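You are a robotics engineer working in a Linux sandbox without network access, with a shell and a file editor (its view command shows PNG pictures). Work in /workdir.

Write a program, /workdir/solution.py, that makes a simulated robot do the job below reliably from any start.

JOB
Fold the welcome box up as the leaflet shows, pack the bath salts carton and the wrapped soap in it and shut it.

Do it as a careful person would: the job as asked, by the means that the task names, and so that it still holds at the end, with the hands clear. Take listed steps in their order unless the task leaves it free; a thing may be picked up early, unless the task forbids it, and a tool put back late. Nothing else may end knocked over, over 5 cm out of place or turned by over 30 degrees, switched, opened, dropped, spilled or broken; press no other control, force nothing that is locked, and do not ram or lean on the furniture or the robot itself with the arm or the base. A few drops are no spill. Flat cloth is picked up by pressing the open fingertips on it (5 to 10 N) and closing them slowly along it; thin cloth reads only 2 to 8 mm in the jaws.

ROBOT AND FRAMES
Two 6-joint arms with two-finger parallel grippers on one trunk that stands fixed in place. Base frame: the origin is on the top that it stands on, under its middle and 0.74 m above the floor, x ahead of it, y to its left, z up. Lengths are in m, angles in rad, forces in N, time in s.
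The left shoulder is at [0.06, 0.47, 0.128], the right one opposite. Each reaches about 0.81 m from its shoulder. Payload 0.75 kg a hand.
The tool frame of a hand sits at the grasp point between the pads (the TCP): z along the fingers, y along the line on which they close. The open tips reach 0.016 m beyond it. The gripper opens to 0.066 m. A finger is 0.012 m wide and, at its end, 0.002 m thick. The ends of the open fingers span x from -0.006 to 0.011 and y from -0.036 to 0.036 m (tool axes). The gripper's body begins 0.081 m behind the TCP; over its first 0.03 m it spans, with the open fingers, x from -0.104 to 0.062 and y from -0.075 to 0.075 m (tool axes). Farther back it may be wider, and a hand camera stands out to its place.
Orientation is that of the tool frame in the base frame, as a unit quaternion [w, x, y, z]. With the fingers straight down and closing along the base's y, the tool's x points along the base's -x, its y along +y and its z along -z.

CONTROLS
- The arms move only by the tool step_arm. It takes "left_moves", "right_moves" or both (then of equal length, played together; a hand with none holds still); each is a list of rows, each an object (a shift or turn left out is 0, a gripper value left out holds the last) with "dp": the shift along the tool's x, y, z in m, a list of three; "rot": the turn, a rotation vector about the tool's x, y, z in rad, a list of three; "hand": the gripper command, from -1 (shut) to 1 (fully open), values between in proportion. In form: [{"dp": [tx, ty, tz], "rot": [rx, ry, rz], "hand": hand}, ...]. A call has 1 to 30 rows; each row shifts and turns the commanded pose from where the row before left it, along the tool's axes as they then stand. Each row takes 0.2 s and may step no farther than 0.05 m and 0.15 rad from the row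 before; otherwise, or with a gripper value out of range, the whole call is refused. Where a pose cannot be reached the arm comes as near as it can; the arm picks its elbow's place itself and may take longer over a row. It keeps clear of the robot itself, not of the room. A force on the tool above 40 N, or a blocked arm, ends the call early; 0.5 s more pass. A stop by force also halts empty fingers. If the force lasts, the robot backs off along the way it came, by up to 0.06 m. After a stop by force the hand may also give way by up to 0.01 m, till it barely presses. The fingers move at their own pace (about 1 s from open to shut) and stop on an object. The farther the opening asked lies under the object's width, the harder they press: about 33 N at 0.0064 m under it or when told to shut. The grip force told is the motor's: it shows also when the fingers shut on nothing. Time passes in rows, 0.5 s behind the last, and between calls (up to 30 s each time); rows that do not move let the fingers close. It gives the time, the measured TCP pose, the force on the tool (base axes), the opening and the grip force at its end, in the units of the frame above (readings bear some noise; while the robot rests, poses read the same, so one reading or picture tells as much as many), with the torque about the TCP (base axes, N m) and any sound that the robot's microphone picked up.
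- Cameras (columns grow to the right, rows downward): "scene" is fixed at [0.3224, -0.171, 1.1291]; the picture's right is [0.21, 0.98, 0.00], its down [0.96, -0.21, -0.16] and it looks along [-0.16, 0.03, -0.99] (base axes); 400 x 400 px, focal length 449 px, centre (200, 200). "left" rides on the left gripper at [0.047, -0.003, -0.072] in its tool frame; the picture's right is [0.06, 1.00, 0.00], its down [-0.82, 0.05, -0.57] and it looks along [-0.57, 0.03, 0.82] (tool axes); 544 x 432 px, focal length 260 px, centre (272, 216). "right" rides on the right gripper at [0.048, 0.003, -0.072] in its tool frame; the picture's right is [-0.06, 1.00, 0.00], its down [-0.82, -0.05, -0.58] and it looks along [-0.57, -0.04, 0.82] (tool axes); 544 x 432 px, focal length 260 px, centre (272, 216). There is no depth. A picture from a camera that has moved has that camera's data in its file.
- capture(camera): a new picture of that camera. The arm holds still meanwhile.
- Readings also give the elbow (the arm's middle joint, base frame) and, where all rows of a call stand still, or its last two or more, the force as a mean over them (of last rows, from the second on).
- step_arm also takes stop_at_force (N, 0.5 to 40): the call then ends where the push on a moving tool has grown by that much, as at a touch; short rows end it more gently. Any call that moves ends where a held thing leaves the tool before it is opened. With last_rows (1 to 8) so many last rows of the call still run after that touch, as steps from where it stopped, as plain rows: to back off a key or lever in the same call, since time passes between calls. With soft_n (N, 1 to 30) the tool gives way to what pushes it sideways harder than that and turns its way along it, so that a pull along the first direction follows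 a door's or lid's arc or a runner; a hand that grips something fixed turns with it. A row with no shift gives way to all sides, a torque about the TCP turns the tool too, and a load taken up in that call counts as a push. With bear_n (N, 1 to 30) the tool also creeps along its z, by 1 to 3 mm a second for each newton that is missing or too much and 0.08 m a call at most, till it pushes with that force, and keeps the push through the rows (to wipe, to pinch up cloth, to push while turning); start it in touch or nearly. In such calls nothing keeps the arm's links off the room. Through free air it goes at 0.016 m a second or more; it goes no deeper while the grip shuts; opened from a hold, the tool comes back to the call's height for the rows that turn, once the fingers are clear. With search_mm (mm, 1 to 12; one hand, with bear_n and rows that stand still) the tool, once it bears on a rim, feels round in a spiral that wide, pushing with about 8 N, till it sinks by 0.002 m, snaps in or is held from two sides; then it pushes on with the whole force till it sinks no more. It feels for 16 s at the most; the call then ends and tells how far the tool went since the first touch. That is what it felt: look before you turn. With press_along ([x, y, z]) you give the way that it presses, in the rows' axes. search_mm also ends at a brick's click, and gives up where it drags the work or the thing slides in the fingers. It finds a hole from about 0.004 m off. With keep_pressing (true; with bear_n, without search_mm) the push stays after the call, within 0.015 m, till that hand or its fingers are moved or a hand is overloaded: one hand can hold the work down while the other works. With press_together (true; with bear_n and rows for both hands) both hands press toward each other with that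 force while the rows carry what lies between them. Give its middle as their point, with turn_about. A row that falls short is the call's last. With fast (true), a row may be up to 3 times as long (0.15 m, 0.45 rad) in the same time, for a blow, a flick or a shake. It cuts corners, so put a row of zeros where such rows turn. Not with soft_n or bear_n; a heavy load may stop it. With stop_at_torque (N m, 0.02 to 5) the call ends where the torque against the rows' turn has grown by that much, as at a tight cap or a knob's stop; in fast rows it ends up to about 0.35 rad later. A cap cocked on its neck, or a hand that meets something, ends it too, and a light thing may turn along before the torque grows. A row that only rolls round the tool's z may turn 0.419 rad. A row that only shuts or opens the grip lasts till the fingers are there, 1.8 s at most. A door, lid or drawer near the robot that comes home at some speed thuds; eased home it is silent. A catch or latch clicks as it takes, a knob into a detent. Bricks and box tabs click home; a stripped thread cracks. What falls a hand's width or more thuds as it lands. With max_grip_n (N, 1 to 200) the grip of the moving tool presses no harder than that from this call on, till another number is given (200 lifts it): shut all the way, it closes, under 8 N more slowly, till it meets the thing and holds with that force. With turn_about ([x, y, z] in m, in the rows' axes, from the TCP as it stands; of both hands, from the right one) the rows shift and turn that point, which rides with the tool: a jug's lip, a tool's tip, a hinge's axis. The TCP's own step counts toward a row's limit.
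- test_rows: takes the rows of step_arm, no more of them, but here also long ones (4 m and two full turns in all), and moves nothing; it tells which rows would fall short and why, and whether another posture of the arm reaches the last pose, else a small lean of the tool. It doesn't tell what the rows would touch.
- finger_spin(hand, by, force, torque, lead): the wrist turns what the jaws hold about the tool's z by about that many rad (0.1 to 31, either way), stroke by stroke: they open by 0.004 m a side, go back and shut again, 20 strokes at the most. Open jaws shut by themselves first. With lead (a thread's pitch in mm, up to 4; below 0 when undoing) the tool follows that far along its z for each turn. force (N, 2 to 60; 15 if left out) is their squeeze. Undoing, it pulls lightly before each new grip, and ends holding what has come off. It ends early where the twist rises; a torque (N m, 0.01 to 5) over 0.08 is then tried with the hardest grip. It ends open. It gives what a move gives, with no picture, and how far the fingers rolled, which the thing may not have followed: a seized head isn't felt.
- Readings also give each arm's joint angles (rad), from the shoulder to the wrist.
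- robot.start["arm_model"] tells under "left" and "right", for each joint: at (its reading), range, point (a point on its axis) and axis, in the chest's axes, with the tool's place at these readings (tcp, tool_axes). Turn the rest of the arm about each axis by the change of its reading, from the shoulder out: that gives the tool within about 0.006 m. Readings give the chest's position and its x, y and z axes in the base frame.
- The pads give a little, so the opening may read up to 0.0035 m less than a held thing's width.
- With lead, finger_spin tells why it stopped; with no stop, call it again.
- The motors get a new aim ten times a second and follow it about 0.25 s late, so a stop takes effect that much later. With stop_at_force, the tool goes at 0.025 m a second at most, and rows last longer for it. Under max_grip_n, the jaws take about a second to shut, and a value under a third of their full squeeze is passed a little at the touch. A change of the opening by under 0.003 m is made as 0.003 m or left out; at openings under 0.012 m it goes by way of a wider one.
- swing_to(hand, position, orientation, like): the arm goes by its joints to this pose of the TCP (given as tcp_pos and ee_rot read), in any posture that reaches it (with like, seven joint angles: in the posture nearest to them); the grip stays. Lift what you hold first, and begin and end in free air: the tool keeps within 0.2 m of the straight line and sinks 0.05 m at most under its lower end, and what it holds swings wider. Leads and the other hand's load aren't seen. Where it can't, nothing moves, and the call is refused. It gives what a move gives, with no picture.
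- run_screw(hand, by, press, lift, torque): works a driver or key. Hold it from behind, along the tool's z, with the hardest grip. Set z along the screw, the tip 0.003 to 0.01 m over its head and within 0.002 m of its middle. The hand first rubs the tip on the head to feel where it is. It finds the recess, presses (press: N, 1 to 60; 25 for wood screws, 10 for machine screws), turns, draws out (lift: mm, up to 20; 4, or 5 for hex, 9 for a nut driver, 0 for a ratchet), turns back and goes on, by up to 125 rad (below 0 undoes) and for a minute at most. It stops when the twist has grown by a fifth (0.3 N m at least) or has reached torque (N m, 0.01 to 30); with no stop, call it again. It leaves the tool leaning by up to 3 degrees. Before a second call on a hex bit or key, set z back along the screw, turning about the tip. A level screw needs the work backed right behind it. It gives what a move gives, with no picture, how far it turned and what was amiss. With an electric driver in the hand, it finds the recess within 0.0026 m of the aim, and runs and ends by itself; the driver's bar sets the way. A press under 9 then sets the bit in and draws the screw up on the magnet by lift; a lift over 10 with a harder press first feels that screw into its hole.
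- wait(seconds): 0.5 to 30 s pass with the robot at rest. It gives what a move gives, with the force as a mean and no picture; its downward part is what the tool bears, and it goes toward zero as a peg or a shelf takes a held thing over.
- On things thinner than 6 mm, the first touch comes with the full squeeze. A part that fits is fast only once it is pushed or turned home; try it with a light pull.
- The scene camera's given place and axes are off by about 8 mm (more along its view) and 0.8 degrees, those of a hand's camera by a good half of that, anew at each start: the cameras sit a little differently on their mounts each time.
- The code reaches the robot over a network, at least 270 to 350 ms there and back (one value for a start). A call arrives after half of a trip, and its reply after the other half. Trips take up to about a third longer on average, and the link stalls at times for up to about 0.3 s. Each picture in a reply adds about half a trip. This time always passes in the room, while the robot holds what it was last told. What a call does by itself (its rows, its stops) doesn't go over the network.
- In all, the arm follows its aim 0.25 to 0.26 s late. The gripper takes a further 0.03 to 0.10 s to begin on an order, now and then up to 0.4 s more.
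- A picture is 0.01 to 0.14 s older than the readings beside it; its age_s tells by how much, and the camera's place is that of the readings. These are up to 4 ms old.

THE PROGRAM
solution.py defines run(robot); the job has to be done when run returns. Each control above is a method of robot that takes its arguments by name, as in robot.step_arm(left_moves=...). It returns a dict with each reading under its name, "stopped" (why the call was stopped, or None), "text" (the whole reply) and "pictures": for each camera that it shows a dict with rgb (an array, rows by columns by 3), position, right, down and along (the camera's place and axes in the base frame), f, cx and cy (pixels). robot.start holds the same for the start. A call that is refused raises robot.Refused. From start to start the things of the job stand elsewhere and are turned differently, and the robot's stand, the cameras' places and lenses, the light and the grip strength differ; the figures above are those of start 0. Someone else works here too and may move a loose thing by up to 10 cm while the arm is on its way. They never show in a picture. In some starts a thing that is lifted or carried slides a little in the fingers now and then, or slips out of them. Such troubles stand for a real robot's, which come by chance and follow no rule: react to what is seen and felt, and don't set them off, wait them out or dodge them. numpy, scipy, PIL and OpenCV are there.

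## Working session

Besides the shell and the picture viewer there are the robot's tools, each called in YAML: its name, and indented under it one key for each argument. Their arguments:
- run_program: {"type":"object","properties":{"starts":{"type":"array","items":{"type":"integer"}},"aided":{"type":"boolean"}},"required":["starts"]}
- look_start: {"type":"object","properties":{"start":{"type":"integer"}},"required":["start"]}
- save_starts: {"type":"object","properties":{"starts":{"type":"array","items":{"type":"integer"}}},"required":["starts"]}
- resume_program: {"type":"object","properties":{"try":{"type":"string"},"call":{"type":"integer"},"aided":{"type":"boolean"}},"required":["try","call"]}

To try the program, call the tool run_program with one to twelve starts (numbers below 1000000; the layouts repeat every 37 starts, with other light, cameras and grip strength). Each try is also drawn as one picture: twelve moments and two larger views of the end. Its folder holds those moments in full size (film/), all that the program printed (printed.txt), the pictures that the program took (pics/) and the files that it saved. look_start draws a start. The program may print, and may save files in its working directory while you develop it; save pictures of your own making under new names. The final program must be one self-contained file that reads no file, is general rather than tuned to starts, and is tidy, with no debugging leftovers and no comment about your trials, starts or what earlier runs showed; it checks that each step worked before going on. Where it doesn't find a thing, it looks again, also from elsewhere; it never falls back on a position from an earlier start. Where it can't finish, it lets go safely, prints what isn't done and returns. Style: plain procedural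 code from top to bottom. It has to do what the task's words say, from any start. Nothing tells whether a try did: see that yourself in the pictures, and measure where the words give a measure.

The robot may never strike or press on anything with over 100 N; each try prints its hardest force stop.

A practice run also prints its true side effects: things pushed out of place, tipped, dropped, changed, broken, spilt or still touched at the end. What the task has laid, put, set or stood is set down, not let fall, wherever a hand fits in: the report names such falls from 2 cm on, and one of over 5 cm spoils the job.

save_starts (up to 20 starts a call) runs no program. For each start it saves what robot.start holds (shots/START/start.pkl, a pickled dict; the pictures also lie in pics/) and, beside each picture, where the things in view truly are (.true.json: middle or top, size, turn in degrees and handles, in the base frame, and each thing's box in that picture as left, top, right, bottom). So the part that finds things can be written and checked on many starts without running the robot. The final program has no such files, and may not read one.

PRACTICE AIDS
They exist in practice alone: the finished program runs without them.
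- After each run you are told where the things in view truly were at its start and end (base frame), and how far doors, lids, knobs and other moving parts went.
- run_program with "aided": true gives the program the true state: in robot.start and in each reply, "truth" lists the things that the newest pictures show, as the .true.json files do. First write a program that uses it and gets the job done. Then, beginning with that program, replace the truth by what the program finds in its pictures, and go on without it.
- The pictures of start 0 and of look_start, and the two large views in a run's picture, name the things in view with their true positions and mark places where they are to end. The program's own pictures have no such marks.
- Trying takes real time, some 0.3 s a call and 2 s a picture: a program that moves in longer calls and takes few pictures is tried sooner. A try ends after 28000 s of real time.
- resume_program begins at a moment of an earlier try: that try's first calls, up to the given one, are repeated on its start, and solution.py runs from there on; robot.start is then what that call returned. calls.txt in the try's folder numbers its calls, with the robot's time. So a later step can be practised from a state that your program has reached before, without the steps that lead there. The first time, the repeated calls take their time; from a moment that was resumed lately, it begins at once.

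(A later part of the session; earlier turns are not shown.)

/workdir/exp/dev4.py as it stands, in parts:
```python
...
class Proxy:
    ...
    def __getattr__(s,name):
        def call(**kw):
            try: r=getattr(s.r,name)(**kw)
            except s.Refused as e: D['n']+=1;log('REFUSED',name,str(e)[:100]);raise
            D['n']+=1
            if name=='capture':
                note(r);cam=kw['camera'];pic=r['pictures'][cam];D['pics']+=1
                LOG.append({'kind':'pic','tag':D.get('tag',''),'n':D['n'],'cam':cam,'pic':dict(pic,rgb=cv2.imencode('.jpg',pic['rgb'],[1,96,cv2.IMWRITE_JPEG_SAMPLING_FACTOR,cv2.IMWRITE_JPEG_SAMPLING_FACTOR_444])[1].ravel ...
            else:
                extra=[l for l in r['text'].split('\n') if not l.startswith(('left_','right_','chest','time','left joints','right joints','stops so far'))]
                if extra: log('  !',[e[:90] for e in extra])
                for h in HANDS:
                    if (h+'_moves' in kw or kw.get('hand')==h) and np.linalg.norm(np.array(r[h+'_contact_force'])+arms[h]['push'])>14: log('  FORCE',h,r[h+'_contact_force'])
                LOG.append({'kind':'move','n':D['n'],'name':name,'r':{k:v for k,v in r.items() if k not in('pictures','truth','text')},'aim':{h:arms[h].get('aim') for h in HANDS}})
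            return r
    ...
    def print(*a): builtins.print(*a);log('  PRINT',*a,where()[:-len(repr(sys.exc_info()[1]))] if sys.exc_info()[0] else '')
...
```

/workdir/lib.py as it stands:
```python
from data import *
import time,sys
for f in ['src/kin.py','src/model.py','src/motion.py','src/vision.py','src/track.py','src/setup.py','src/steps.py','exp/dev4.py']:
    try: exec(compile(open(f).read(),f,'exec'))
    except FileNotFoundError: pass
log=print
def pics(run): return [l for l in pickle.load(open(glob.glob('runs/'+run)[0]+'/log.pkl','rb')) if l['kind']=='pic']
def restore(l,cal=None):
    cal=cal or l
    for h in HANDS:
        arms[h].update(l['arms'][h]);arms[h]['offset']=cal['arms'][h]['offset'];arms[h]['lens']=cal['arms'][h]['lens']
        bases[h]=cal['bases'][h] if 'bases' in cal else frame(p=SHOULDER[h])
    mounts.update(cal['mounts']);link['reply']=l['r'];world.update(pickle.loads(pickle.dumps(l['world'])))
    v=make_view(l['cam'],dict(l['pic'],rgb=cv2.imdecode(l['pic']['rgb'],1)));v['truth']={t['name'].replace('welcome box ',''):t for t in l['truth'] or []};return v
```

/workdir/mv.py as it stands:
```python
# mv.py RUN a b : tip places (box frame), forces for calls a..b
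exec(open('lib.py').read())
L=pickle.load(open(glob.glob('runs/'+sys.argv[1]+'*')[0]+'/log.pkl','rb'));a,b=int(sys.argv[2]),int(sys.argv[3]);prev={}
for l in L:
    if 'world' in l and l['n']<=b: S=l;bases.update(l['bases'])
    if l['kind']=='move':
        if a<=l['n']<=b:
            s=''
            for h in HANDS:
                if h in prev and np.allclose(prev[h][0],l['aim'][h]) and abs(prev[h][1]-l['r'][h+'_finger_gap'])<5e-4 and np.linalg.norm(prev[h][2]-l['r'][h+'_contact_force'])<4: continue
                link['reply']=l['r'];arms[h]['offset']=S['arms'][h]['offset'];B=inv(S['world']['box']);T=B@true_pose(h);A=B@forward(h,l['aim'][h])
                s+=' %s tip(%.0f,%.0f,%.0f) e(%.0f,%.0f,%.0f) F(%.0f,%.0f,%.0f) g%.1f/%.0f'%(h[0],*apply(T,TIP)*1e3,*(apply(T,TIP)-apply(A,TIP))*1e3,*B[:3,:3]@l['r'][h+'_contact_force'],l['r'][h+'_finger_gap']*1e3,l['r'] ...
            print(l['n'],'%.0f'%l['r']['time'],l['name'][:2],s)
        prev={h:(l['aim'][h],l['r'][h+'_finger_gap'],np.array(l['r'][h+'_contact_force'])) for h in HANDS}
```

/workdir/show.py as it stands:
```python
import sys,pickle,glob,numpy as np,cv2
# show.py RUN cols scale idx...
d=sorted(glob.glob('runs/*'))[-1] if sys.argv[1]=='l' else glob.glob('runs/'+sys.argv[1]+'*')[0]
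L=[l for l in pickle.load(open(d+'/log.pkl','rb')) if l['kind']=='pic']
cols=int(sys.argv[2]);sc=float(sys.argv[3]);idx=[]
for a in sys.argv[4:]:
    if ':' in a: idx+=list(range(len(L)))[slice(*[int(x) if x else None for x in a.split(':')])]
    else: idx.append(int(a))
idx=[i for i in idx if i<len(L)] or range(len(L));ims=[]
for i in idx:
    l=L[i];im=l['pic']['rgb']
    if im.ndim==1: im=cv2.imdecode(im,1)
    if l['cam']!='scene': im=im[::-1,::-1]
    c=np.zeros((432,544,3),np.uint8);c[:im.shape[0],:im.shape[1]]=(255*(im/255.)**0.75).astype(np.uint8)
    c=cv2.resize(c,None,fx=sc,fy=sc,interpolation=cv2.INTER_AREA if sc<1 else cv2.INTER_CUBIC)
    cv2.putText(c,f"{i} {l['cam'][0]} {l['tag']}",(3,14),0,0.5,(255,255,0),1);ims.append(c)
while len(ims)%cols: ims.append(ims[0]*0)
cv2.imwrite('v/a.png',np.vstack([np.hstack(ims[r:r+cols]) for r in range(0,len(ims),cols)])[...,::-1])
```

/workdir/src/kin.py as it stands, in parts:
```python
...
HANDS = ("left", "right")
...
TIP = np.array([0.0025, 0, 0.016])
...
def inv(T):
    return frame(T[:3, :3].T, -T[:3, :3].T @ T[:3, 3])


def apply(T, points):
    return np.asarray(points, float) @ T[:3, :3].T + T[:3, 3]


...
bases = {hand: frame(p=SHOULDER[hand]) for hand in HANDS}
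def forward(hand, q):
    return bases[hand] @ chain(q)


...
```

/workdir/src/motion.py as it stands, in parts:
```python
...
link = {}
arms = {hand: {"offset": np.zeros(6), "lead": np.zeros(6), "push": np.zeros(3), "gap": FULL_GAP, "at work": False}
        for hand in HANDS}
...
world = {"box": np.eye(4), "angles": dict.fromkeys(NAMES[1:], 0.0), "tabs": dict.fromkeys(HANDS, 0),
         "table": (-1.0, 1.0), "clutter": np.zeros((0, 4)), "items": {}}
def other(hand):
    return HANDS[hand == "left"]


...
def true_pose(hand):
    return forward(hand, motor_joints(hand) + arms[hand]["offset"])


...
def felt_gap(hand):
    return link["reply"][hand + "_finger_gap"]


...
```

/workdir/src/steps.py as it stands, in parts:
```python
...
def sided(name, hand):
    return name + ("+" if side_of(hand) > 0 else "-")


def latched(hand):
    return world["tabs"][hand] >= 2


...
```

```bash
cd /workdir && python3 mv.py 068_start80 305 315; echo; python3 mv.py 067_start50 307 312; grep -n "" runs/069_start145*/log.txt | sed -n 14,60p | cut -c1-200;  grep -n "" runs/069_start134*/log.txt | sed -n 18,50p | cut -c1-200
```

```text
305 553 st  l tip(-147,-86,218) e(-1,-1,3) F(-1,-0,-1) g34.7/0
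306 554 sw  l tip(-119,-62,77) e(-0,0,-0) F(-3,-0,0) g34.7/0
307 556 st  l tip(-118,-63,28) e(1,0,-0) F(0,1,2) g34.7/0
308 558 st  l tip(-118,-63,27) e(1,0,-1) F(1,0,5) g1.1/22
309 564 st  l tip(-66,-31,30) e(-4,-0,-1) F(-7,-1,2) g1.1/22
310 566 st  l tip(-58,-40,30) e(-7,2,-0) F(-18,-2,10) g1.4/22
311 569 wa 
312 573 st  l tip(-86,-22,29) e(-1,-2,0) F(2,-1,-0) g1.1/22
313 574 st  l tip(-86,-21,29) e(-1,-1,0) F(3,0,-2) g32.2/0
314 576 st  l tip(-85,-21,83) e(-1,1,-0) F(1,1,-1) g32.2/0
315 577 st  r tip(121,1,7) e(1,-1,-1) F(0,0,-3) g2.8/0

307 483 st  l tip(145,-89,222) e(-0,-0,7) F(-1,-1,-1) g1.5/0
308 486 sw  l tip(153,71,47) e(-0,-0,-0) F(-1,-2,-2) g1.5/0
309 491 st  l tip(63,31,28) e(11,-12,-1) F(18,2,10) g0.5/0 r tip(-128,-7,4) e(-8,-10,0) F(-8,-2,14) g2.0/0
310 495 wa 
311 498 st  l tip(108,36,33) e(1,1,0) F(-2,-2,-2) g1.5/0 r tip(-127,-7,4) e(-8,-9,-0) F(-5,-2,12) g2.0/0
312 500 st  l tip(141,13,73) e(0,-2,2) F(-0,-0,-2) g1.5/0
14:207 #6 front ear+ left t=369 cpu=45 p52
15:239   look 0.51 (261,-1,91) err(1,0,-0) fe+=83/83
16:239 #7 back ear+ left t=426 cpu=48 p57
17:266   look 0.53 (263,-7,91) err(0,1,-0) B=54 be+=82/81
18:266 #8 front ear- right t=475 cpu=52 p62
19:299   look 0.53 (264,-6,92) err(0,1,-0) fe-=84/84
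20:299 #9 back ear- right t=534 cpu=54 p67
21:327   look 0.54 (267,-2,92) err(-1,0,-0) be-=90/89
22:327 #10 side wall+ left t=583 cpu=57 p72
23:365   ! ['stopped in row 1 (left hand): the held thing left the tool; the commanded pose is now the ']
24:383   look 0.53 (278,-8,91) err(0,1,-0) B=70 L=-7 fe+=89/87 o+=51/52 r+=37/49 i+=73/60 fe-=68/69
25:383 #11 front ear- right t=675 cpu=62 p77
26:402   PRINT front ear-: the right hand missed the card do_job fold_front_ear pinch 
27:414   look 0.52 (274,-41,88) err(1,1,-0) F=84/84 o+=20/19 r+=48/52 i+=65/61 fe-=65/67
28:414 #12 box between the arms t=722 cpu=65 p82
29:437   look 0.54 (274,-42,88) err(-0,1,-0) i+=65/61
30:437 #13 box between the arms t=766 cpu=70 p87
31:453   look 0.55 (259,-1,90) err(0,1,-0) r+=59/52 i+=55/61
32:453 #14 front square left t=792 cpu=72 p92
33:480   look 0.55 (259,-2,89) err(-0,-0,0) F=88 r+=63/52 i+=50/61
34:480 #15 side wall+ left t=830 cpu=75 p97
35:489   FORCE right [-4.9, -6.5, 18.4]
36:534   look 0.50 (258,-1,92) err(-1,0,-1) L=-12 o+=9/18 r+=82/44 i+=26/53
37:534 #16 side wall+ left t=917 cpu=81 p102
38:583   look 0.51 (259,-1,95) err(-0,1,-0) o+=7/15 r+=85/44 i+=21/54
39:583 #17 side wall+ left t=998 cpu=85 p107
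40:632   look 0.50 (258,0,98) err(-1,0,-0) o+=7/15 r+=82/43 i+=24/53 o-=0/4
41:632 #18 side wall+ left t=1075 cpu=90 p112
42:686   look 0.51 (256,1,100) err(-1,0,0) L=-15 o+=7/15 r+=84/44 i+=24/54 o-=0/4
43:686 #19 box between the arms t=1165 cpu=95 p117
44:702   look 0.53 (261,2,91) err(0,0,-0) o+=12/15 r+=75/44 i+=24/54
45:702 #20 side wall+ left t=1192 cpu=100 p122
46:702 stopped
18:268 #8 front ear- right t=453 cpu=46 p62
19:300   look 0.51 (262,-2,91) err(-0,1,-0) fe-=83/84
20:300 #9 back ear- right t=508 cpu=50 p67
21:327   look 0.52 (262,-1,91) err(-0,1,-0) be-=87/87
22:327 #10 side wall+ left t=556 cpu=53 p72
23:382   look 0.49 (264,-1,92) err(-0,-0,-1) B=82 L=-2 fe+=83/90 be+=82/90 o+=89/90 r+=59/81 i+=90/98
24:382 #11 side wall+ left t=644 cpu=57 p77
25:391   FORCE right [-6.6, -6.1, 18.4]
26:429   look 0.50 (270,-3,92) err(0,1,-0) L=-9 be+=82/90 o+=90/90 r+=58/82 i+=90/97
27:429 #12 side wall+ left t=720 cpu=62 p82
28:476   look 0.51 (278,-6,92) err(-1,1,0) be+=83/90 o+=91/90 r+=90/82 i+=57/97
29:476 #13 side wall+ left t=795 cpu=67 p87
30:523   look 0.49 (281,-7,93) err(-1,0,0) be+=84/90 o+=90/90 r+=92/82 i+=93/97
31:523 #14 front square left t=870 cpu=72 p92
32:550   look 0.52 (281,-7,93) err(-1,0,-0) F=88 fe+=102/90 be+=84/90 r+=92/82
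33:550 #15 side wall+ left t=910 cpu=76 p97
34:562   ! ['heard: click, click']
35:571   look 0.51 (281,-6,93) err(-0,0,-1) fe+=90/90 be+=90/90 o+=90/90 r+=90/88 i+=90/91
36:571 #16 side wall- right t=940 cpu=79 p102
37:599   ! ['stopped in row 1 (right hand): the held thing left the tool; the commanded pose is now the']
38:601   ! ['stopped in row 1 (right hand): the held thing left the tool; the commanded pose is now the']
39:604   ! ['heard: click, click']
40:620   look 0.54 (285,-8,94) err(-1,1,-0) B=90 r+=90/85 i+=90/96 fe-=90/90 o-=90/90 r-=90/90 i-=90/91
41:620 #17 bath salts carton packed bath salts carton t=1013 cpu=81 p107
42:640   look 0.57 (285,-8,94) err(-1,0,-0) r+=90/85 i+=90/96
43:640 #18 wrapped soap packed wrapped soap t=1048 cpu=83 p112
44:660   look 0.56 (286,-6,94) err(-1,0,0) r+=90/84 i+=90/95
45:660 #19 box between the arms t=1084 cpu=87 p117
46:676   look 0.56 (261,-2,90) err(-1,0,-0) r+=90/84 i+=90/95
47:676 #20 wing crease+ left t=1108 cpu=89 p122
48:703   look 0.56 (261,-0,90) err(-1,0,-0) L=-9/-9 w+=77/76 r+=90/84 i+=90/95
49:703 #21 wing crease- right t=1153 cpu=90 p127
50:729   look 0.57 (261,-1,90) err(-1,0,-0) L=-8/-9 r+=90/84 i+=90/96 w-=78/76
```

```bash
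cd /workdir && python3 mv.py 069_start145 329 378 | cut -c1-150; echo; python3 mv.py 069_start134 358 376 | cut -c1-150; python3 show.py 069_start145 3 1.0 69 70 71 74 75 76
```

```text
329 590 sw  r tip(-111,-23,149) e(-0,-0,-1) F(1,-1,1) g34.6/0
330 592 sw  r tip(-84,41,91) e(-1,-0,-1) F(0,-0,2) g34.6/0
333 595 st  r tip(-84,46,43) e(-0,-0,0) F(-0,-1,1) g34.6/0
334 596 st  r tip(-83,47,42) e(-0,0,-1) F(1,-1,6) g0.9/28
335 599 st  r tip(-81,23,34) e(2,1,7) F(-5,5,10) g1.1/28
336 600 st  r tip(-80,24,30) e(3,2,3) F(-2,3,14) g1.1/28
337 601 st  r tip(-80,24,30) e(3,2,3) F(-4,3,19) g0.9/28
338 603 st  l tip(142,-85,215) e(-1,-1,0) F(0,-0,-0) g2.2/0
339 604 sw  l tip(53,-15,177) e(0,1,-0) F(-1,-0,2) g2.2/0
340 609 st  l tip(31,92,139) e(1,-4,1) F(-4,-4,1) g2.2/0
341 612 wa 
342 614 st  l tip(31,36,147) e(1,0,-1) F(2,3,-1) g2.2/0
343 616 st  l tip(56,10,191) e(1,-1,-0) F(-0,-1,-2) g2.2/0
344 618 st  r tip(-89,23,29) e(2,1,2) F(4,-3,10) g0.9/28
345 620 sw  l tip(235,-13,49) e(-0,-0,0) F(-1,-3,-2) g2.2/0
346 622 st  l tip(172,-14,10) e(3,-1,-1) F(7,3,3) g1.6/0
347 624 st  l tip(169,-12,10) e(0,1,-1) F(0,2,1) g2.2/0 r tip(-81,23,30) e(2,1,2) F(-4,5,19) g1.1/28
348 625 st  l tip(162,-13,29) e(1,0,-2) F(0,0,-4) g2.2/0
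349 627 st  l tip(148,-13,51) e(1,-0,-1) F(0,-0,-3) g2.2/0
350 629 st  l tip(128,-13,67) e(1,-0,-2) F(0,-1,-2) g2.2/0
351 631 st  l tip(107,-14,79) e(1,-1,-2) F(2,2,-1) g2.2/0
352 632 st  l tip(102,-14,84) e(1,-1,-1) F(3,2,1) g28.1/0
353 634 st  l tip(106,-14,87) e(1,-1,-1) F(3,3,0) g54.5/0
354 635 st  l tip(94,-15,85) e(3,-2,-1) F(4,1,-1) g54.4/0
355 636 st  l tip(81,-15,78) e(2,-2,-0) F(4,3,0) g54.4/0
356 637 st  l tip(74,-15,66) e(2,-2,1) F(4,1,0) g57.2/0
357 638 st  r tip(-81,23,30) e(2,1,3) F(-1,3,6) g0.9/28
358 640 st  r tip(-82,24,31) e(2,0,2) F(4,-2,0) g0.9/28
359 641 st  l tip(71,-13,52) e(2,-0,1) F(3,1,1) g57.4/0
360 642 st  l tip(66,-14,40) e(1,-1,1) F(3,2,2) g52.7/0
361 644 st  l tip(67,-14,29) e(0,-1,2) F(3,1,1) g46.4/0
362 645 st  l tip(72,-13,21) e(-0,-0,1) F(3,1,0) g33.5/0
363 647 st  l tip(78,-14,18) e(-1,-1,1) F(3,2,1) g21.6/1
364 648 st  l tip(82,-14,18) e(1,-1,0) F(-5,-2,-0) g16.4/0
365 650 st  l tip(84,-15,20) e(1,-2,-1) F(0,0,-1) g9.2/2
366 651 st  l tip(83,-16,26) e(-0,-3,6) F(-3,-2,-3) g9.0/1
367 653 st  l tip(83,-16,27) e(0,-3,5) F(-2,-4,-1) g5.9/9
368 654 st  r tip(-84,23,31) e(-0,-0,3) F(-0,-0,0) g32.0/0
369 656 st  r tip(-84,-12,65) e(-0,0,-5) F(-4,4,-0) g32.0/0
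370 658 st  l tip(79,-16,18) e(-4,-3,10) F(2,1,6) g5.9/9
371 660 st  l tip(77,-18,25) e(-3,-2,7) F(-0,0,-3) g5.9/9
372 661 st  l tip(75,-19,30) e(-4,-3,11) F(-1,-1,0) g40.0/0
373 662 st  l tip(78,-21,46) e(-2,-1,8) F(1,-1,-2) g40.0/0
374 664 st  l tip(80,-32,99) e(-2,-1,8) F(-1,-0,-2) g40.0/0
375 665 st  l tip(80,-33,101) e(-1,-2,9) F(-0,-0,-2) g65.9/0
376 668 sw  l tip(113,-61,153) e(0,1,-1) F(-4,-3,-1) g65.9/0
377 669 sw  l tip(148,-85,214) e(1,0,-1) F(-4,-4,1) g65.9/0
378 671 st  r tip(-84,-13,65) e(-1,-1,-5) F(-3,3,0) g66.1/0

358 612 st  r tip(-82,24,31) e(1,1,2) F(4,-3,1) g1.0/21
359 613 st  l tip(71,-15,53) e(1,-2,1) F(4,1,1) g57.8/0
360 614 st  l tip(67,-14,41) e(1,-1,2) F(3,2,1) g52.8/0
361 616 st  l tip(67,-15,31) e(-0,-2,3) F(4,2,2) g46.1/0
362 617 st  l tip(73,-15,22) e(0,-2,2) F(2,1,2) g32.2/1
363 619 st  l tip(78,-14,18) e(-1,-1,1) F(4,2,1) g22.3/1
364 620 st  l tip(82,-14,18) e(1,-1,0) F(-4,-2,0) g17.3/0
365 621 st  l tip(85,-13,20) e(2,-0,-0) F(-4,-3,-1) g9.6/2
366 623 st  l tip(85,-14,20) e(2,-1,-2) F(-3,-2,0) g6.0/5
367 624 st  r tip(-84,23,31) e(-1,-1,2) F(2,-2,-1) g31.9/0
368 626 st  r tip(-84,-15,69) e(-0,-2,-1) F(-3,4,1) g31.9/0
369 628 st  l tip(83,-14,12) e(-0,-1,4) F(2,-0,7) g6.2/5
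370 629 st  l tip(83,-14,12) e(0,0,-0) F(-3,-2,-0) g6.0/5
371 630 st  l tip(84,-14,13) e(1,0,0) F(-4,-3,-1) g40.1/0
372 632 st  l tip(83,-18,33) e(0,-0,1) F(-1,-0,-3) g40.1/0
373 633 st  l tip(83,-30,87) e(-1,-1,1) F(0,0,-2) g40.1/0
374 635 st  l tip(83,-30,88) e(-0,-2,2) F(-1,0,-2) g66.0/0
375 637 sw  l tip(114,-60,151) e(1,1,0) F(-3,-3,0) g66.0/0
376 639 sw  l tip(147,-84,214) e(-0,1,-1) F(-3,-3,-0) g66.0/0
```

View /workdir/v/a.png

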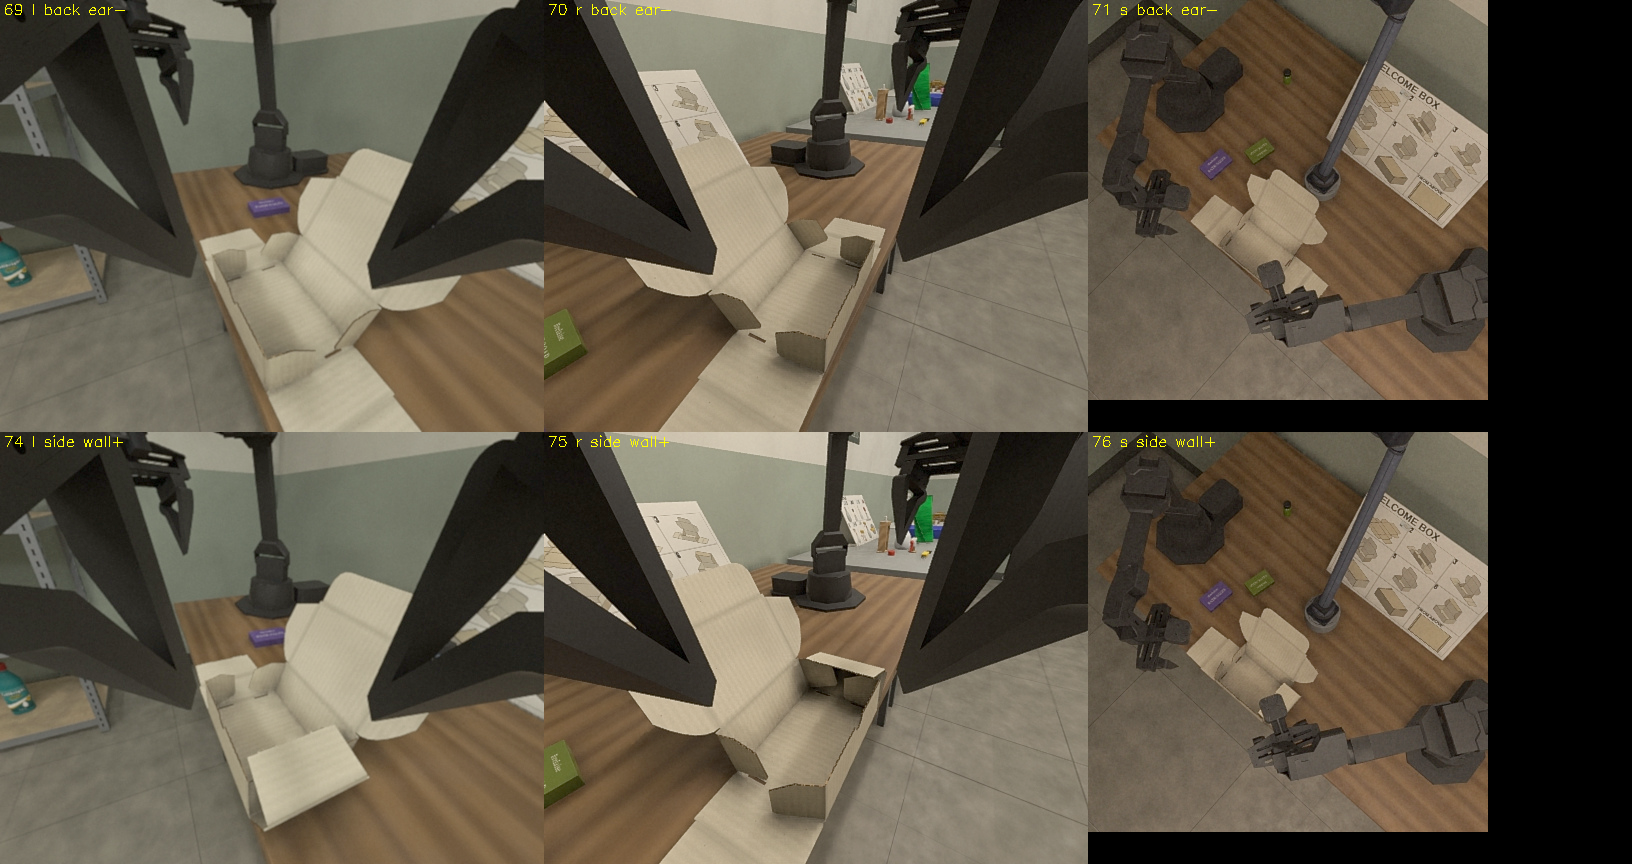

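```bash
cd /workdir && cat > st1.py <<'E'
exec(open('lib.py').read())
import re
for d in sorted(glob.glob('runs/06[89]*')):
    stops=[(int(l.split()[0]),'left' if 'left hand' in l else 'right',l.split('row ')[1][:2]) for l in open(d+'/log.txt') if '! [' in l and 'stopped in row' in l]
    if not stops: continue
    L=pickle.load(open(d+'/log.pkl','rb'))
    for n,hand,row in stops:
        out={h:'' for h in HANDS}
        for l in L:
            if 'world' in l and l['n']<=n: S=l;bases.update(l['bases'])
            if l['kind']=='move' and n-1<=l['n']<=n+10:
                for h in HANDS:
                    link['reply']=l['r'];arms[h]['offset']=S['arms'][h]['offset'];T=true_pose(h);A=forward(h,l['aim'][h])
                    out[h]+='%s%3.0f '%('*' if l['n'] in [s[0] for s in stops] else 's' if l['name'][:2]=='sw' else ' ',(apply(T,TIP)-apply(A,TIP))[2]*1e3)
        print(d[5:],n,row,out[hand],'|',out[other(hand)][:15],out[other(hand)][-15:])
E
python3 st1.py; grep -h "^365\|^366" runs/069_start145/calls.txt | cut -c1-400
```

```text
068_start103 480 1     1 * -1    2    5    5    5   12    6    8    7    7    8  |    4 *  4    3    -2   -2   -1 
068_start103 556 1     1 * -1    4    4   12    2    2    5    5    5    6    7  |   -3 * -3   -3    -2   -1    7 
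068_start104 529 1     2 *  2    2 *  6    6    5    8    2    5    6    5    6  |   -2 * -2   -2    -2   -2   -2 
068_start104 531 1     2 *  6    6    5    8    2    5    6    5    6    6    7  |   -2 * -2   -2    -2   -1    8 
068_start107 494 1     1 *  1    1 *  5 *  5    4    5    6    6   11    7    9  |    3 *  3    3    -4   -4   -4 
068_start107 496 1     1 *  5 *  5    4    5    6    6   11    7    9    7    7  |    3 *  3 *  3    -4   -3   -3 
068_start107 497 1  *  5 *  5    4    5    6    6   11    7    9    7    7    9  | *  3 *  3    3    -3   -3   -3 
068_start107 545 2     1 *  1    1    5 *  6    6 *  4    4    5    8    2    7  |    0 *  0    0     0    0    0 
068_start107 548 1     5 *  6    6 *  4    4    5    8    2    7    6    5    5  |    0 *  1    1     0    0    1 
068_start107 550 1     6 *  4    4    5    8    2    7    6    5    5    6    7  |    1 *  0    0     1    2    9 
068_start78 488 1     1 *  0    5    7   13    5   10    9    8    9    9   10  |   -1 * -1   -1    -0    0   10 
068_start80 507 1     1 * -1    3    3    9    4    8    7    6    6    7    8  |   -1 * -0   -0     0    1    9 
068_start81 461 1     1 * -1    6    5   13    3    7    8    8    9   10   10  |   -1 * -1   -1    -1   -0   11 
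068_start81 510 29   -1 * 51    6    4    3    4 s  5 s -1 s -1 s -1 s -1 s -0  |   -2 * -2   -2  s  1 s  1 s  1 
068_start83 425 1     1 *  0    6    6    7    8   13    8   10    8    9   11  |    3 *  3    3    -3   -3   -3 
068_start83 519 1     1 *  0    1    5   12    3    9    7    8    8    9   10  |   -2 * -2   -2    -2   -1    9 
068_start87 409 1     0 *  0    6    6    7    7   14    9   11    9   10   13  |    3 *  3    3    -4   -4   -4 
068_start87 531 1     1 *  2    5 *  5    4    5   14    3    8    9    8    8  |   -1 * -1   -1    -1   -1   -0 
068_start87 533 1     5 *  5    4    5   14    3    8    9    8    8    9    9  |   -1 * -1   -1    -0    1   11 
068_start88 474 1     0 *  0    3    6    4    5    5   14    5    7    6    6  |    3 *  3    3    -3   -2   -2 
068_start88 525 1     1 *  1    2    5    4   13    2    2    6    6    6    7  |   -1 * -1   -1    -1   -0    0 
068_start93 453 1    -1 * -1    6    6    6    6    6   16    7   11    9   11  |    3 *  3    3    -4   -4   -4 
068_start93 500 1     1 *  1    6    7    6   14    5   11    9    8    9   10  |   -0 * -0   -0    -0    1    1 
068_start99 503 1     1 * -0    5    4    9    2    7    6    7    8    8    9  |   -1 * -1   -1     1    2   11 
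069_start119 429 1     1 *  1    2    5    5    5    5   11    7    8    6    6  |    2 *  2    3    -3   -3   -2 
069_start119 509 1     1 *  1    3    6    5   11    3    8    6    6    6    7  |   -0 * -0   -0    -0   -0    1 
069_start121 466 1     0 * -1    5    5    6    6   11    7    8    7    8   10  |    3 *  3    3    -4   -3   -3 
069_start121 589 1     0 * -1    4    5   11    3    5    7    5    5    6    6  |    0 *  0    0     0    1    9 
069_start121 639 8     2 * -2    4    5 s -1 s -1 s  0 s -1 s -0  |    1 *  2    2  s  2 s -1 s -3 
069_start127 503 1     1 *  1    4    7    6   13    4    9    8    8    9    9  |   -0 * -0   -1    -0    0    0 
069_start128 369 5  s -0 *-26    4    4    4    4 s  3    3 s -1 s -0 s -0  | s  1 *  1    1  s  1 s  1 s  1 
069_start128 461 21   -2 *  2    0   10 s 10    9 s  1 s  1 s -0  |   -2 * -2   -2  s  1 s  1 s  1 
069_start130 391 1     1 *  2    1    8    6    7    7   15   10   11    9    9  |    3 *  3    3    -4   -4   -4 
069_start130 438 1     2 *  2    3 *  6    4    5   13    4    8    7    7    8  |   -1 * -1   -1    -1   -1   -0 
069_start130 440 1     3 *  6    4    5   13    4    8    7    7    8    9    9  |   -1 * -1   -1    -0    0   10 
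069_start131 414 1     1 *  0    5    5    6    6   11    6    9    6    5    7  |    3 *  3    3    -3   -2   -2 
069_start131 495 1     0 *  1    2    5    9    3    6    6    5    6    6    7  |   -1 * -1   -1    -0    1    9 
069_start134 599 1     1 * -0    6 *  7    6    6   13    4   10   10    9   10  |    0 *  0    0     0    0    3 
069_start134 601 1     6 *  7    6    6   13    4   10   10    9   10   11   11  |    0 *  0    0     3    3   12 
069_start138 472 1     0 *  0    3    6    5    6    6    9    7    9    7    6  |    3 *  3    3    -3   -2   -2 
069_start138 597 1     1 * -1    2    3    7    2    5    6    6    7    8    8  |   -2 * -2   -2    -1   -0    7 
069_start139 441 1     2 *  2    2 *  5    5    4    6    6   11    7    9    7  |    3 *  3    3    -3   -2   -2 
069_start139 443 1     2 *  5    5    4    6    6   11    7    9    7    6    8  |    3 *  3    3    -2   -1   -1 
069_start139 494 1    -0 * -1    3    2   11    3    7    7    6    7    8    8  |   -1 * -0   -0     0    2    9 
069_start144 427 1     1 *  0    2 *  4    4    5    5    5   11    6    8    7  |    3 *  3    3    -2   -2   -1 
069_start144 429 1     2 *  4    4    5    5    5   11    6    8    7    6    7  |    3 *  3    3    -1   -1   -1 
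069_start144 577 1     1 *  1    1 *  3    3    3   10    3    7    7    6    7  |    1 *  1    1     1    1    2 
069_start144 579 1     1 *  3    3    3   10    3    7    7    6    7    7    8  |    1 *  1    1     2    3    9 
069_start145 365 1     0 * -1    6    5    6    7   10    7   11    8    8    9  |    2 *  2    2    -5   -5   -5 
365 650.2 s step_arm
366 651.3 s step_arm
```

```bash
cd /workdir && cat > st2.py <<'E'
exec(open('lib.py').read())
for d in sorted(glob.glob('runs/'+sys.argv[1]+'*')):
    lines_=open(d+'/log.txt').read().split('\n')
    stops=[int(l.split()[0]) for l in lines_ if '! [' in l and 'stopped in row' in l];clicks={int(l.split()[0]):l.count('click') for l in lines_ if '! [' in l and 'click' in l}
    L=pickle.load(open(d+'/log.pkl','rb'));steps=[(i,l) for i,l in enumerate(L) if l['kind']=='step']
    for (i,S),(j,_) in zip(steps,steps[1:]):
        if 'side wall' not in S['tag']: continue
        world.update(S['world']);bases.update(S['bases']);hand=[h for h in HANDS if sided('side wall',h)==S['tag']][0]
        M=[l for l in L[i:j] if l['kind']=='move'];B=inv(world['box'])
        def tip(l,h):
            link['reply']=l['r'];arms[h]['offset']=S['arms'][h]['offset'];return apply(B@true_pose(h),TIP)*1e3,apply(B@forward(h,l['aim'][h]),TIP)*1e3
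        ks=[k for k,l in enumerate(M) if abs(tip(l,hand)[1][2]-float(sys.argv[2]))<0.3]
        if not ks: print(d[5:],S['tag'],'press',[c for n,c in clicks.items() if M and M[0]['n']<=n<=M[-1]['n']]);continue
        k=ks[0];s=''
        for l in M[k-5:k+3]:
            t,a=tip(l,hand);s+='%s%2.0f/%2.0f/%.1f '%('*' if l['n'] in stops else 'C%d'%clicks[l['n']] if l['n'] in clicks else ' ',t[2],l['r'][hand+'_contact_force'][2],min(l['r'][hand+'_finger_gap']*1e3,9.9))
        o=other(hand)
        print(d[9:],S['tag'][-1],'2nd' if latched(o) else '1st',s,'|',*['%.0f'%np.subtract(*tip(l,o))[2] for l in M[k-3:k+8:2]])
E
python3 st2.py '06[89]' 8
```

```text
start103 - 1st *20/-0/9.4  22/-2/9.8  27/ 0/5.9  27/ 0/6.1  27/-0/6.1  20/11/6.1  26/-2/6.1  28/-3/9.9  | 3 -5 -3 -2 -1 -1
068_start103 side wall- press [2]
start103 + 2nd  18/ 1/9.9  18/ 0/9.9 *20/-1/9.9  25/-3/9.9  26/ 0/5.9 C220/16/6.4  22/-5/6.1  22/-0/9.9  | -3 -3 -3 -3 -2 7
start104 - 1st  17/ 1/9.9  20/-1/9.9  21/-1/5.7  21/-1/6.0  21/ 0/6.0  12/ 8/6.2  12/ 0/6.0  12/-2/9.9  | 2 0 2 2 3 4
068_start104 side wall- press [2]
start104 + 2nd *19/-0/9.9  19/-0/9.9 *26/-0/9.9  26/ 1/9.9  27/-0/6.0 C216/ 8/6.0  18/-2/6.0  21/-2/9.9  | -2 -2 -2 -2 -2 8
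start107 - 1st *25/ 1/9.9  24/ 0/9.9  27/-2/6.1  28/-2/6.1  28/-1/6.1 C219/11/6.4  27/-2/6.1  28/-1/9.9  | 3 -5 -4 -3 -3 -2
start107 + 2nd *24/ 0/9.9  23/ 2/9.9 *24/-1/8.4  24/-0/9.9  27/-2/8.7  16/ 7/9.3  19/-4/9.0  24/-1/9.9  | 0 1 0 0 1 9
start107 + 2nd  20/ 1/9.9  17/-1/9.9  18/-2/9.9  20/-2/9.6  21/-2/6.1 C212/12/6.4  11/ 1/5.8  12/-1/9.9  | -1 -1 -1 -1 -1 -0
start78 + 1st  18/-1/9.9  20/-1/9.9  21/-2/6.3  22/-1/5.9  22/-1/5.9  13/ 9/6.3  13/-2/5.9  14/-1/9.9  | 3 -0 -0 -0 -0 -0
start78 + 1st  18/-2/9.9  20/-0/9.9  22/ 0/6.3  21/-0/6.3  22/-0/6.3  13/ 9/6.3  13/ 0/5.9  14/-2/9.9  | 4 -0 0 -0 -0 -0
068_start78 side wall+ press [2]
start78 - 2nd  18/ 2/9.9  18/-0/9.9 *21/ 0/9.9  25/-2/9.9  29/-2/6.3 C221/10/6.7  26/-4/6.7  31/-3/9.9  | -1 -1 -0 -0 -0 10
start80 - 1st  18/-1/9.9  20/-2/9.5  21/-0/5.9  22/-2/5.9  22/-1/5.9  14/10/6.2 C215/-2/6.2  17/-2/9.9  | 1 -1 1 2 2 3
start80 + 2nd  18/ 0/9.9  18/-0/9.9 *19/-1/9.9  23/-4/9.9  25/-3/5.9  17/ 9/6.4 C221/-5/6.2  26/-2/9.9  | -0 -0 -0 -0 0 9
start81 + 1st  17/-2/9.9  20/-0/9.9  21/ 0/5.9  22/-1/5.9  22/-0/5.9  13/10/6.3  13/-2/5.9  13/-1/9.9  | 2 -1 -1 -1 -1 -1
068_start81 side wall+ press [2]
start81 - 2nd  17/ 0/9.9  18/-0/9.9 *19/ 1/9.8  26/-2/9.9  27/ 0/5.9 C221/11/6.6  24/-0/6.3  28/-2/9.9  | -1 -1 -1 -1 -1 11
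start83 + 1st *20/-1/9.9  26/-1/9.9  28/-2/6.0  29/-0/6.0  30/-2/6.0  21/ 8/6.1  29/-2/6.1  31/-2/9.9  | 3 -3 -3 -3 -3 -3
start83 + 1st  18/-1/9.9  20/-0/9.9  22/-0/6.1  22/-1/6.1  22/-0/6.1 C214/10/6.1  14/ 0/6.0  16/-3/9.9  | 3 -2 -1 -1 -1 -1
start83 - 2nd  18/ 1/9.9  19/-0/9.9 *20/-0/9.7  21/-4/9.9  27/-3/6.1  20/ 9/6.1  23/-5/6.1  29/-1/9.9  | -2 -2 -2 -2 -2 9
068_start83 side wall- press [2]
start87 + 1st *20/-0/9.9  26/-2/9.9  28/-0/5.9  29/-1/5.9  29/-1/5.9  22/12/6.2  31/-1/5.9  33/-1/9.9  | 3 -5 -4 -4 -4 -4
start87 + 1st  17/-1/9.9  20/-1/9.3  22/-1/6.2  22/ 0/6.2  22/-1/6.2 C215/14/6.2  17/-0/5.9  20/-2/9.9  | 2 0 0 0 0 0
start87 - 2nd *20/ 0/9.9  22/-0/9.9 *25/-1/9.9  24/ 2/9.9  27/-3/6.2 C222/14/6.2  26/-4/6.2  30/-1/9.9  | -1 -1 -1 -1 -0 11
start88 - 1st  20/-1/9.9  26/-1/9.9  26/ 0/5.6  27/ 0/5.9  27/ 1/5.9 C222/16/6.3  27/-2/5.9  29/-2/9.9  | 3 -4 -3 -2 -2 -1
start88 + 2nd  17/ 2/9.9 *18/ 0/9.9  20/ 0/9.9  25/-2/9.6  26/ 0/5.9 C221/19/6.3  23/-5/5.9  24/ 0/9.9  | -1 -1 -1 -1 -0 9
start93 + 1st  23/-0/9.9  26/-2/9.2  28/-1/5.7  28/ 0/6.0  28/ 1/6.0 C224/15/6.0  32/-3/6.0  35/-0/9.9  | 3 -4 -4 -4 -4 -5
start93 - 2nd  17/ 1/9.9 *18/ 0/9.9  23/ 0/9.9  27/-0/9.9  28/ 1/6.0 C222/15/6.0  27/-4/6.2  33/-2/9.9  | -0 0 -0 -0 1 10
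start99 - 1st  17/-1/9.9  20/-0/9.9  21/-2/6.0  22/-1/6.0  22/-2/6.0  11/ 7/6.3  10/-2/6.0  12/-1/9.9  | 3 1 3 3 3 4
068_start99 side wall- press [2]
start99 + 2nd  17/ 1/9.9  19/ 0/9.9 *20/ 0/9.9  25/-2/9.9  26/ 0/6.0 C217/ 8/6.3  19/-0/6.3  24/-1/9.9  | -1 -1 -1 -1 1 11
start119 - 1st  20/-1/9.9  25/-2/8.6  27/-0/6.0  27/ 1/6.0  27/-2/6.0  19/14/6.0  26/-2/6.0 C227/-2/9.9  | 2 -5 -3 -3 -2 -2
start119 + 2nd  17/ 1/9.9 *18/ 0/9.9  20/-1/9.9  26/-2/9.6  27/ 1/6.0 C219/13/6.2  22/-3/6.0  27/-2/9.9  | -0 -0 -0 -0 -0 10
start121 - 1st *19/-2/7.6  25/-3/9.9  27/ 1/5.9  28/-0/5.9  28/-1/5.9  19/10/5.9  26/-1/5.9  28/-2/9.9  | 3 -5 -4 -4 -3 -2
069_start121 side wall- press [2]
start121 + 2nd  18/ 1/9.9  18/ 0/9.9 *19/ 1/9.9  24/-2/9.9  27/ 0/6.1 C219/13/6.5  22/-0/6.1  24/-2/9.9  | 0 0 0 0 0 9
start127 + 1st  18/-1/9.9  21/-1/9.2  22/-0/6.0  22/-0/6.0  22/-0/6.0  14/10/6.0  14/ 0/6.0  14/-1/9.9  | 2 -0 0 0 0 -0
start127 + 1st  18/-1/9.9  20/-2/9.9  21/ 0/6.2  21/-0/6.0  22/ 0/6.0 C213/11/6.0  13/ 0/6.0  14/-1/9.9  | 3 -1 -0 -0 -0 -0
start127 - 2nd  18/ 0/9.9 *18/-1/9.9  21/-2/9.9  28/-1/9.9  28/-1/6.2 C221/10/6.0  25/-4/6.2  30/-1/9.9  | -1 -0 -1 -0 0 11
start130 + 1st  19/ 0/9.9  28/-2/9.9  28/-1/6.1  29/ 0/6.1  29/-0/6.1 C223/13/6.1  33/-1/6.0  34/-1/9.9  | 3 -4 -4 -4 -5 -5
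start130 - 2nd *19/-1/9.9  20/-1/9.9 *26/-0/9.9  25/ 1/9.2  27/-2/6.1  21/11/6.1  25/-4/6.1  29/-2/9.9  | -1 -0 -0 -1 -0 10
069_start130 side wall- press [2]
start131 - 1st *20/-1/8.8  25/-1/8.8  27/ 0/6.2  28/-1/6.2  28/-1/6.2  19/10/6.4 C225/-3/6.2  28/-1/9.9  | 3 -5 -3 -3 -2 -2
start131 + 2nd  17/-1/9.9  18/-2/9.9 *21/ 2/9.7  22/-2/9.9  27/ 1/6.2 C217/ 9/6.4  20/-4/6.4  22/-1/9.9  | -1 -1 -1 -1 -0 9
start134 + 1st  18/ 0/9.9  20/-1/9.6  20/ 0/6.0  20/-0/6.0  21/-1/6.0  12/ 7/6.2  12/-0/6.0  13/-1/9.9  | 2 -1 -1 -1 -1 -1
start134 + 1st  18/-0/9.9  21/-1/9.9  22/ 1/6.2  22/ 0/6.2  22/ 0/6.2  13/10/6.5  14/-0/6.0  15/-2/9.9  | 3 -0 0 0 0 0
start134 + 1st  18/-1/9.9  21/ 0/9.9  22/ 0/6.2  22/ 0/6.2  22/ 1/6.2  13/ 9/6.5  14/-0/6.0  16/-2/9.9  | 3 0 0 0 0 0
start134 + 1st  19/-1/9.9  21/-0/9.6  22/-0/6.2  22/-1/6.2  23/ 0/6.2  14/ 8/6.5  14/-0/6.0  16/-1/9.9  | 1 -1 -1 -1 -1 -1
069_start134 side wall+ press [2]
start134 - 2nd *17/ 0/9.9  23/-3/9.9 *27/-0/9.9  27/ 1/9.9  28/-1/6.2 C221/10/6.5  25/-5/6.2  31/-2/9.9  | 0 0 0 0 3 12
start138 - 1st  21/-2/9.9  26/ 0/9.9  27/-0/6.2  28/-1/6.2  28/-1/6.2  17/ 7/6.2  24/-3/6.2  26/-2/9.9  | 3 -5 -3 -2 -2 -1
069_start138 side wall- press [2]
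start138 + 2nd  18/ 1/9.9  18/-1/9.9 *20/-0/9.9  22/-3/9.9  25/-1/6.2  15/ 7/6.2  18/-0/6.1  21/-2/9.9  | -2 -2 -2 -2 -1 7
start138 + 2nd  20/ 1/9.9  17/-1/9.9  18/-1/9.9  20/-1/9.9  21/ 0/5.7 C210/ 7/6.4  10/-2/6.1  11/-2/9.9  | -1 -1 -1 -1 -1 -1
start139 - 1st *25/-1/9.9  25/ 2/9.9  26/-2/5.6  28/-1/5.9  28/-2/5.9 C219/14/6.3  26/-3/5.9  28/-2/9.9  | 3 -4 -3 -2 -1 -0
start139 + 2nd  17/ 0/9.9  17/ 0/9.9 *19/-0/9.9  23/-3/9.9  24/ 0/5.9 C219/14/6.3  21/-0/5.9  25/-2/9.9  | -0 -0 -1 -0 0 9
start144 - 1st *24/-1/8.9  24/ 1/9.9  27/-3/5.9  27/-2/5.9  27/-1/5.9  19/10/5.9  26/-3/5.9  27/-1/9.9  | 3 -3 -2 -1 -1 -0
069_start144 side wall- press [2]
start144 + 2nd *18/-1/9.9  18/-1/9.9 *23/ 0/9.9  23/ 1/9.9  25/-3/5.9 C218/12/6.3  21/-5/5.9  25/-2/9.9  | 1 1 1 1 2 9
start145 + 1st *20/-1/9.2  26/-3/9.0  27/-1/5.9  28/-3/5.9  29/-2/5.9  18/ 6/5.9  25/-3/5.9  30/ 0/9.9  | 2 -5 -5 -5 -5 -5
start145 + 1st  18/-0/9.9  21/-1/9.7  22/-0/4.1  22/-1/4.1  22/-2/4.1   9/ 2/4.1   8/ 1/4.0   7/ 0/9.9  | 1 -1 -0 -0 -1 -1
start145 + 1st  17/-2/9.9  21/-0/9.9  22/-1/4.9  22/-1/4.9  23/-1/4.9   9/ 1/4.9   8/ 2/4.9   8/ 1/9.9  | 1 -0 -0 -0 -0 -1
start145 + 1st  17/-2/9.9  20/-1/9.9  22/-1/4.0  22/-2/4.0  23/-1/4.0   8/ 2/4.0   8/-2/4.0   8/ 0/9.9  | 2 -1 -0 -1 -1 -1
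start145 + 1st  17/-1/9.9  20/-2/9.9  22/-1/5.0  22/-1/5.0  23/-2/5.0   8/ 1/5.0   8/ 0/5.0   8/ 1/9.9  | 1 -1 -1 -1 -1 -1
```

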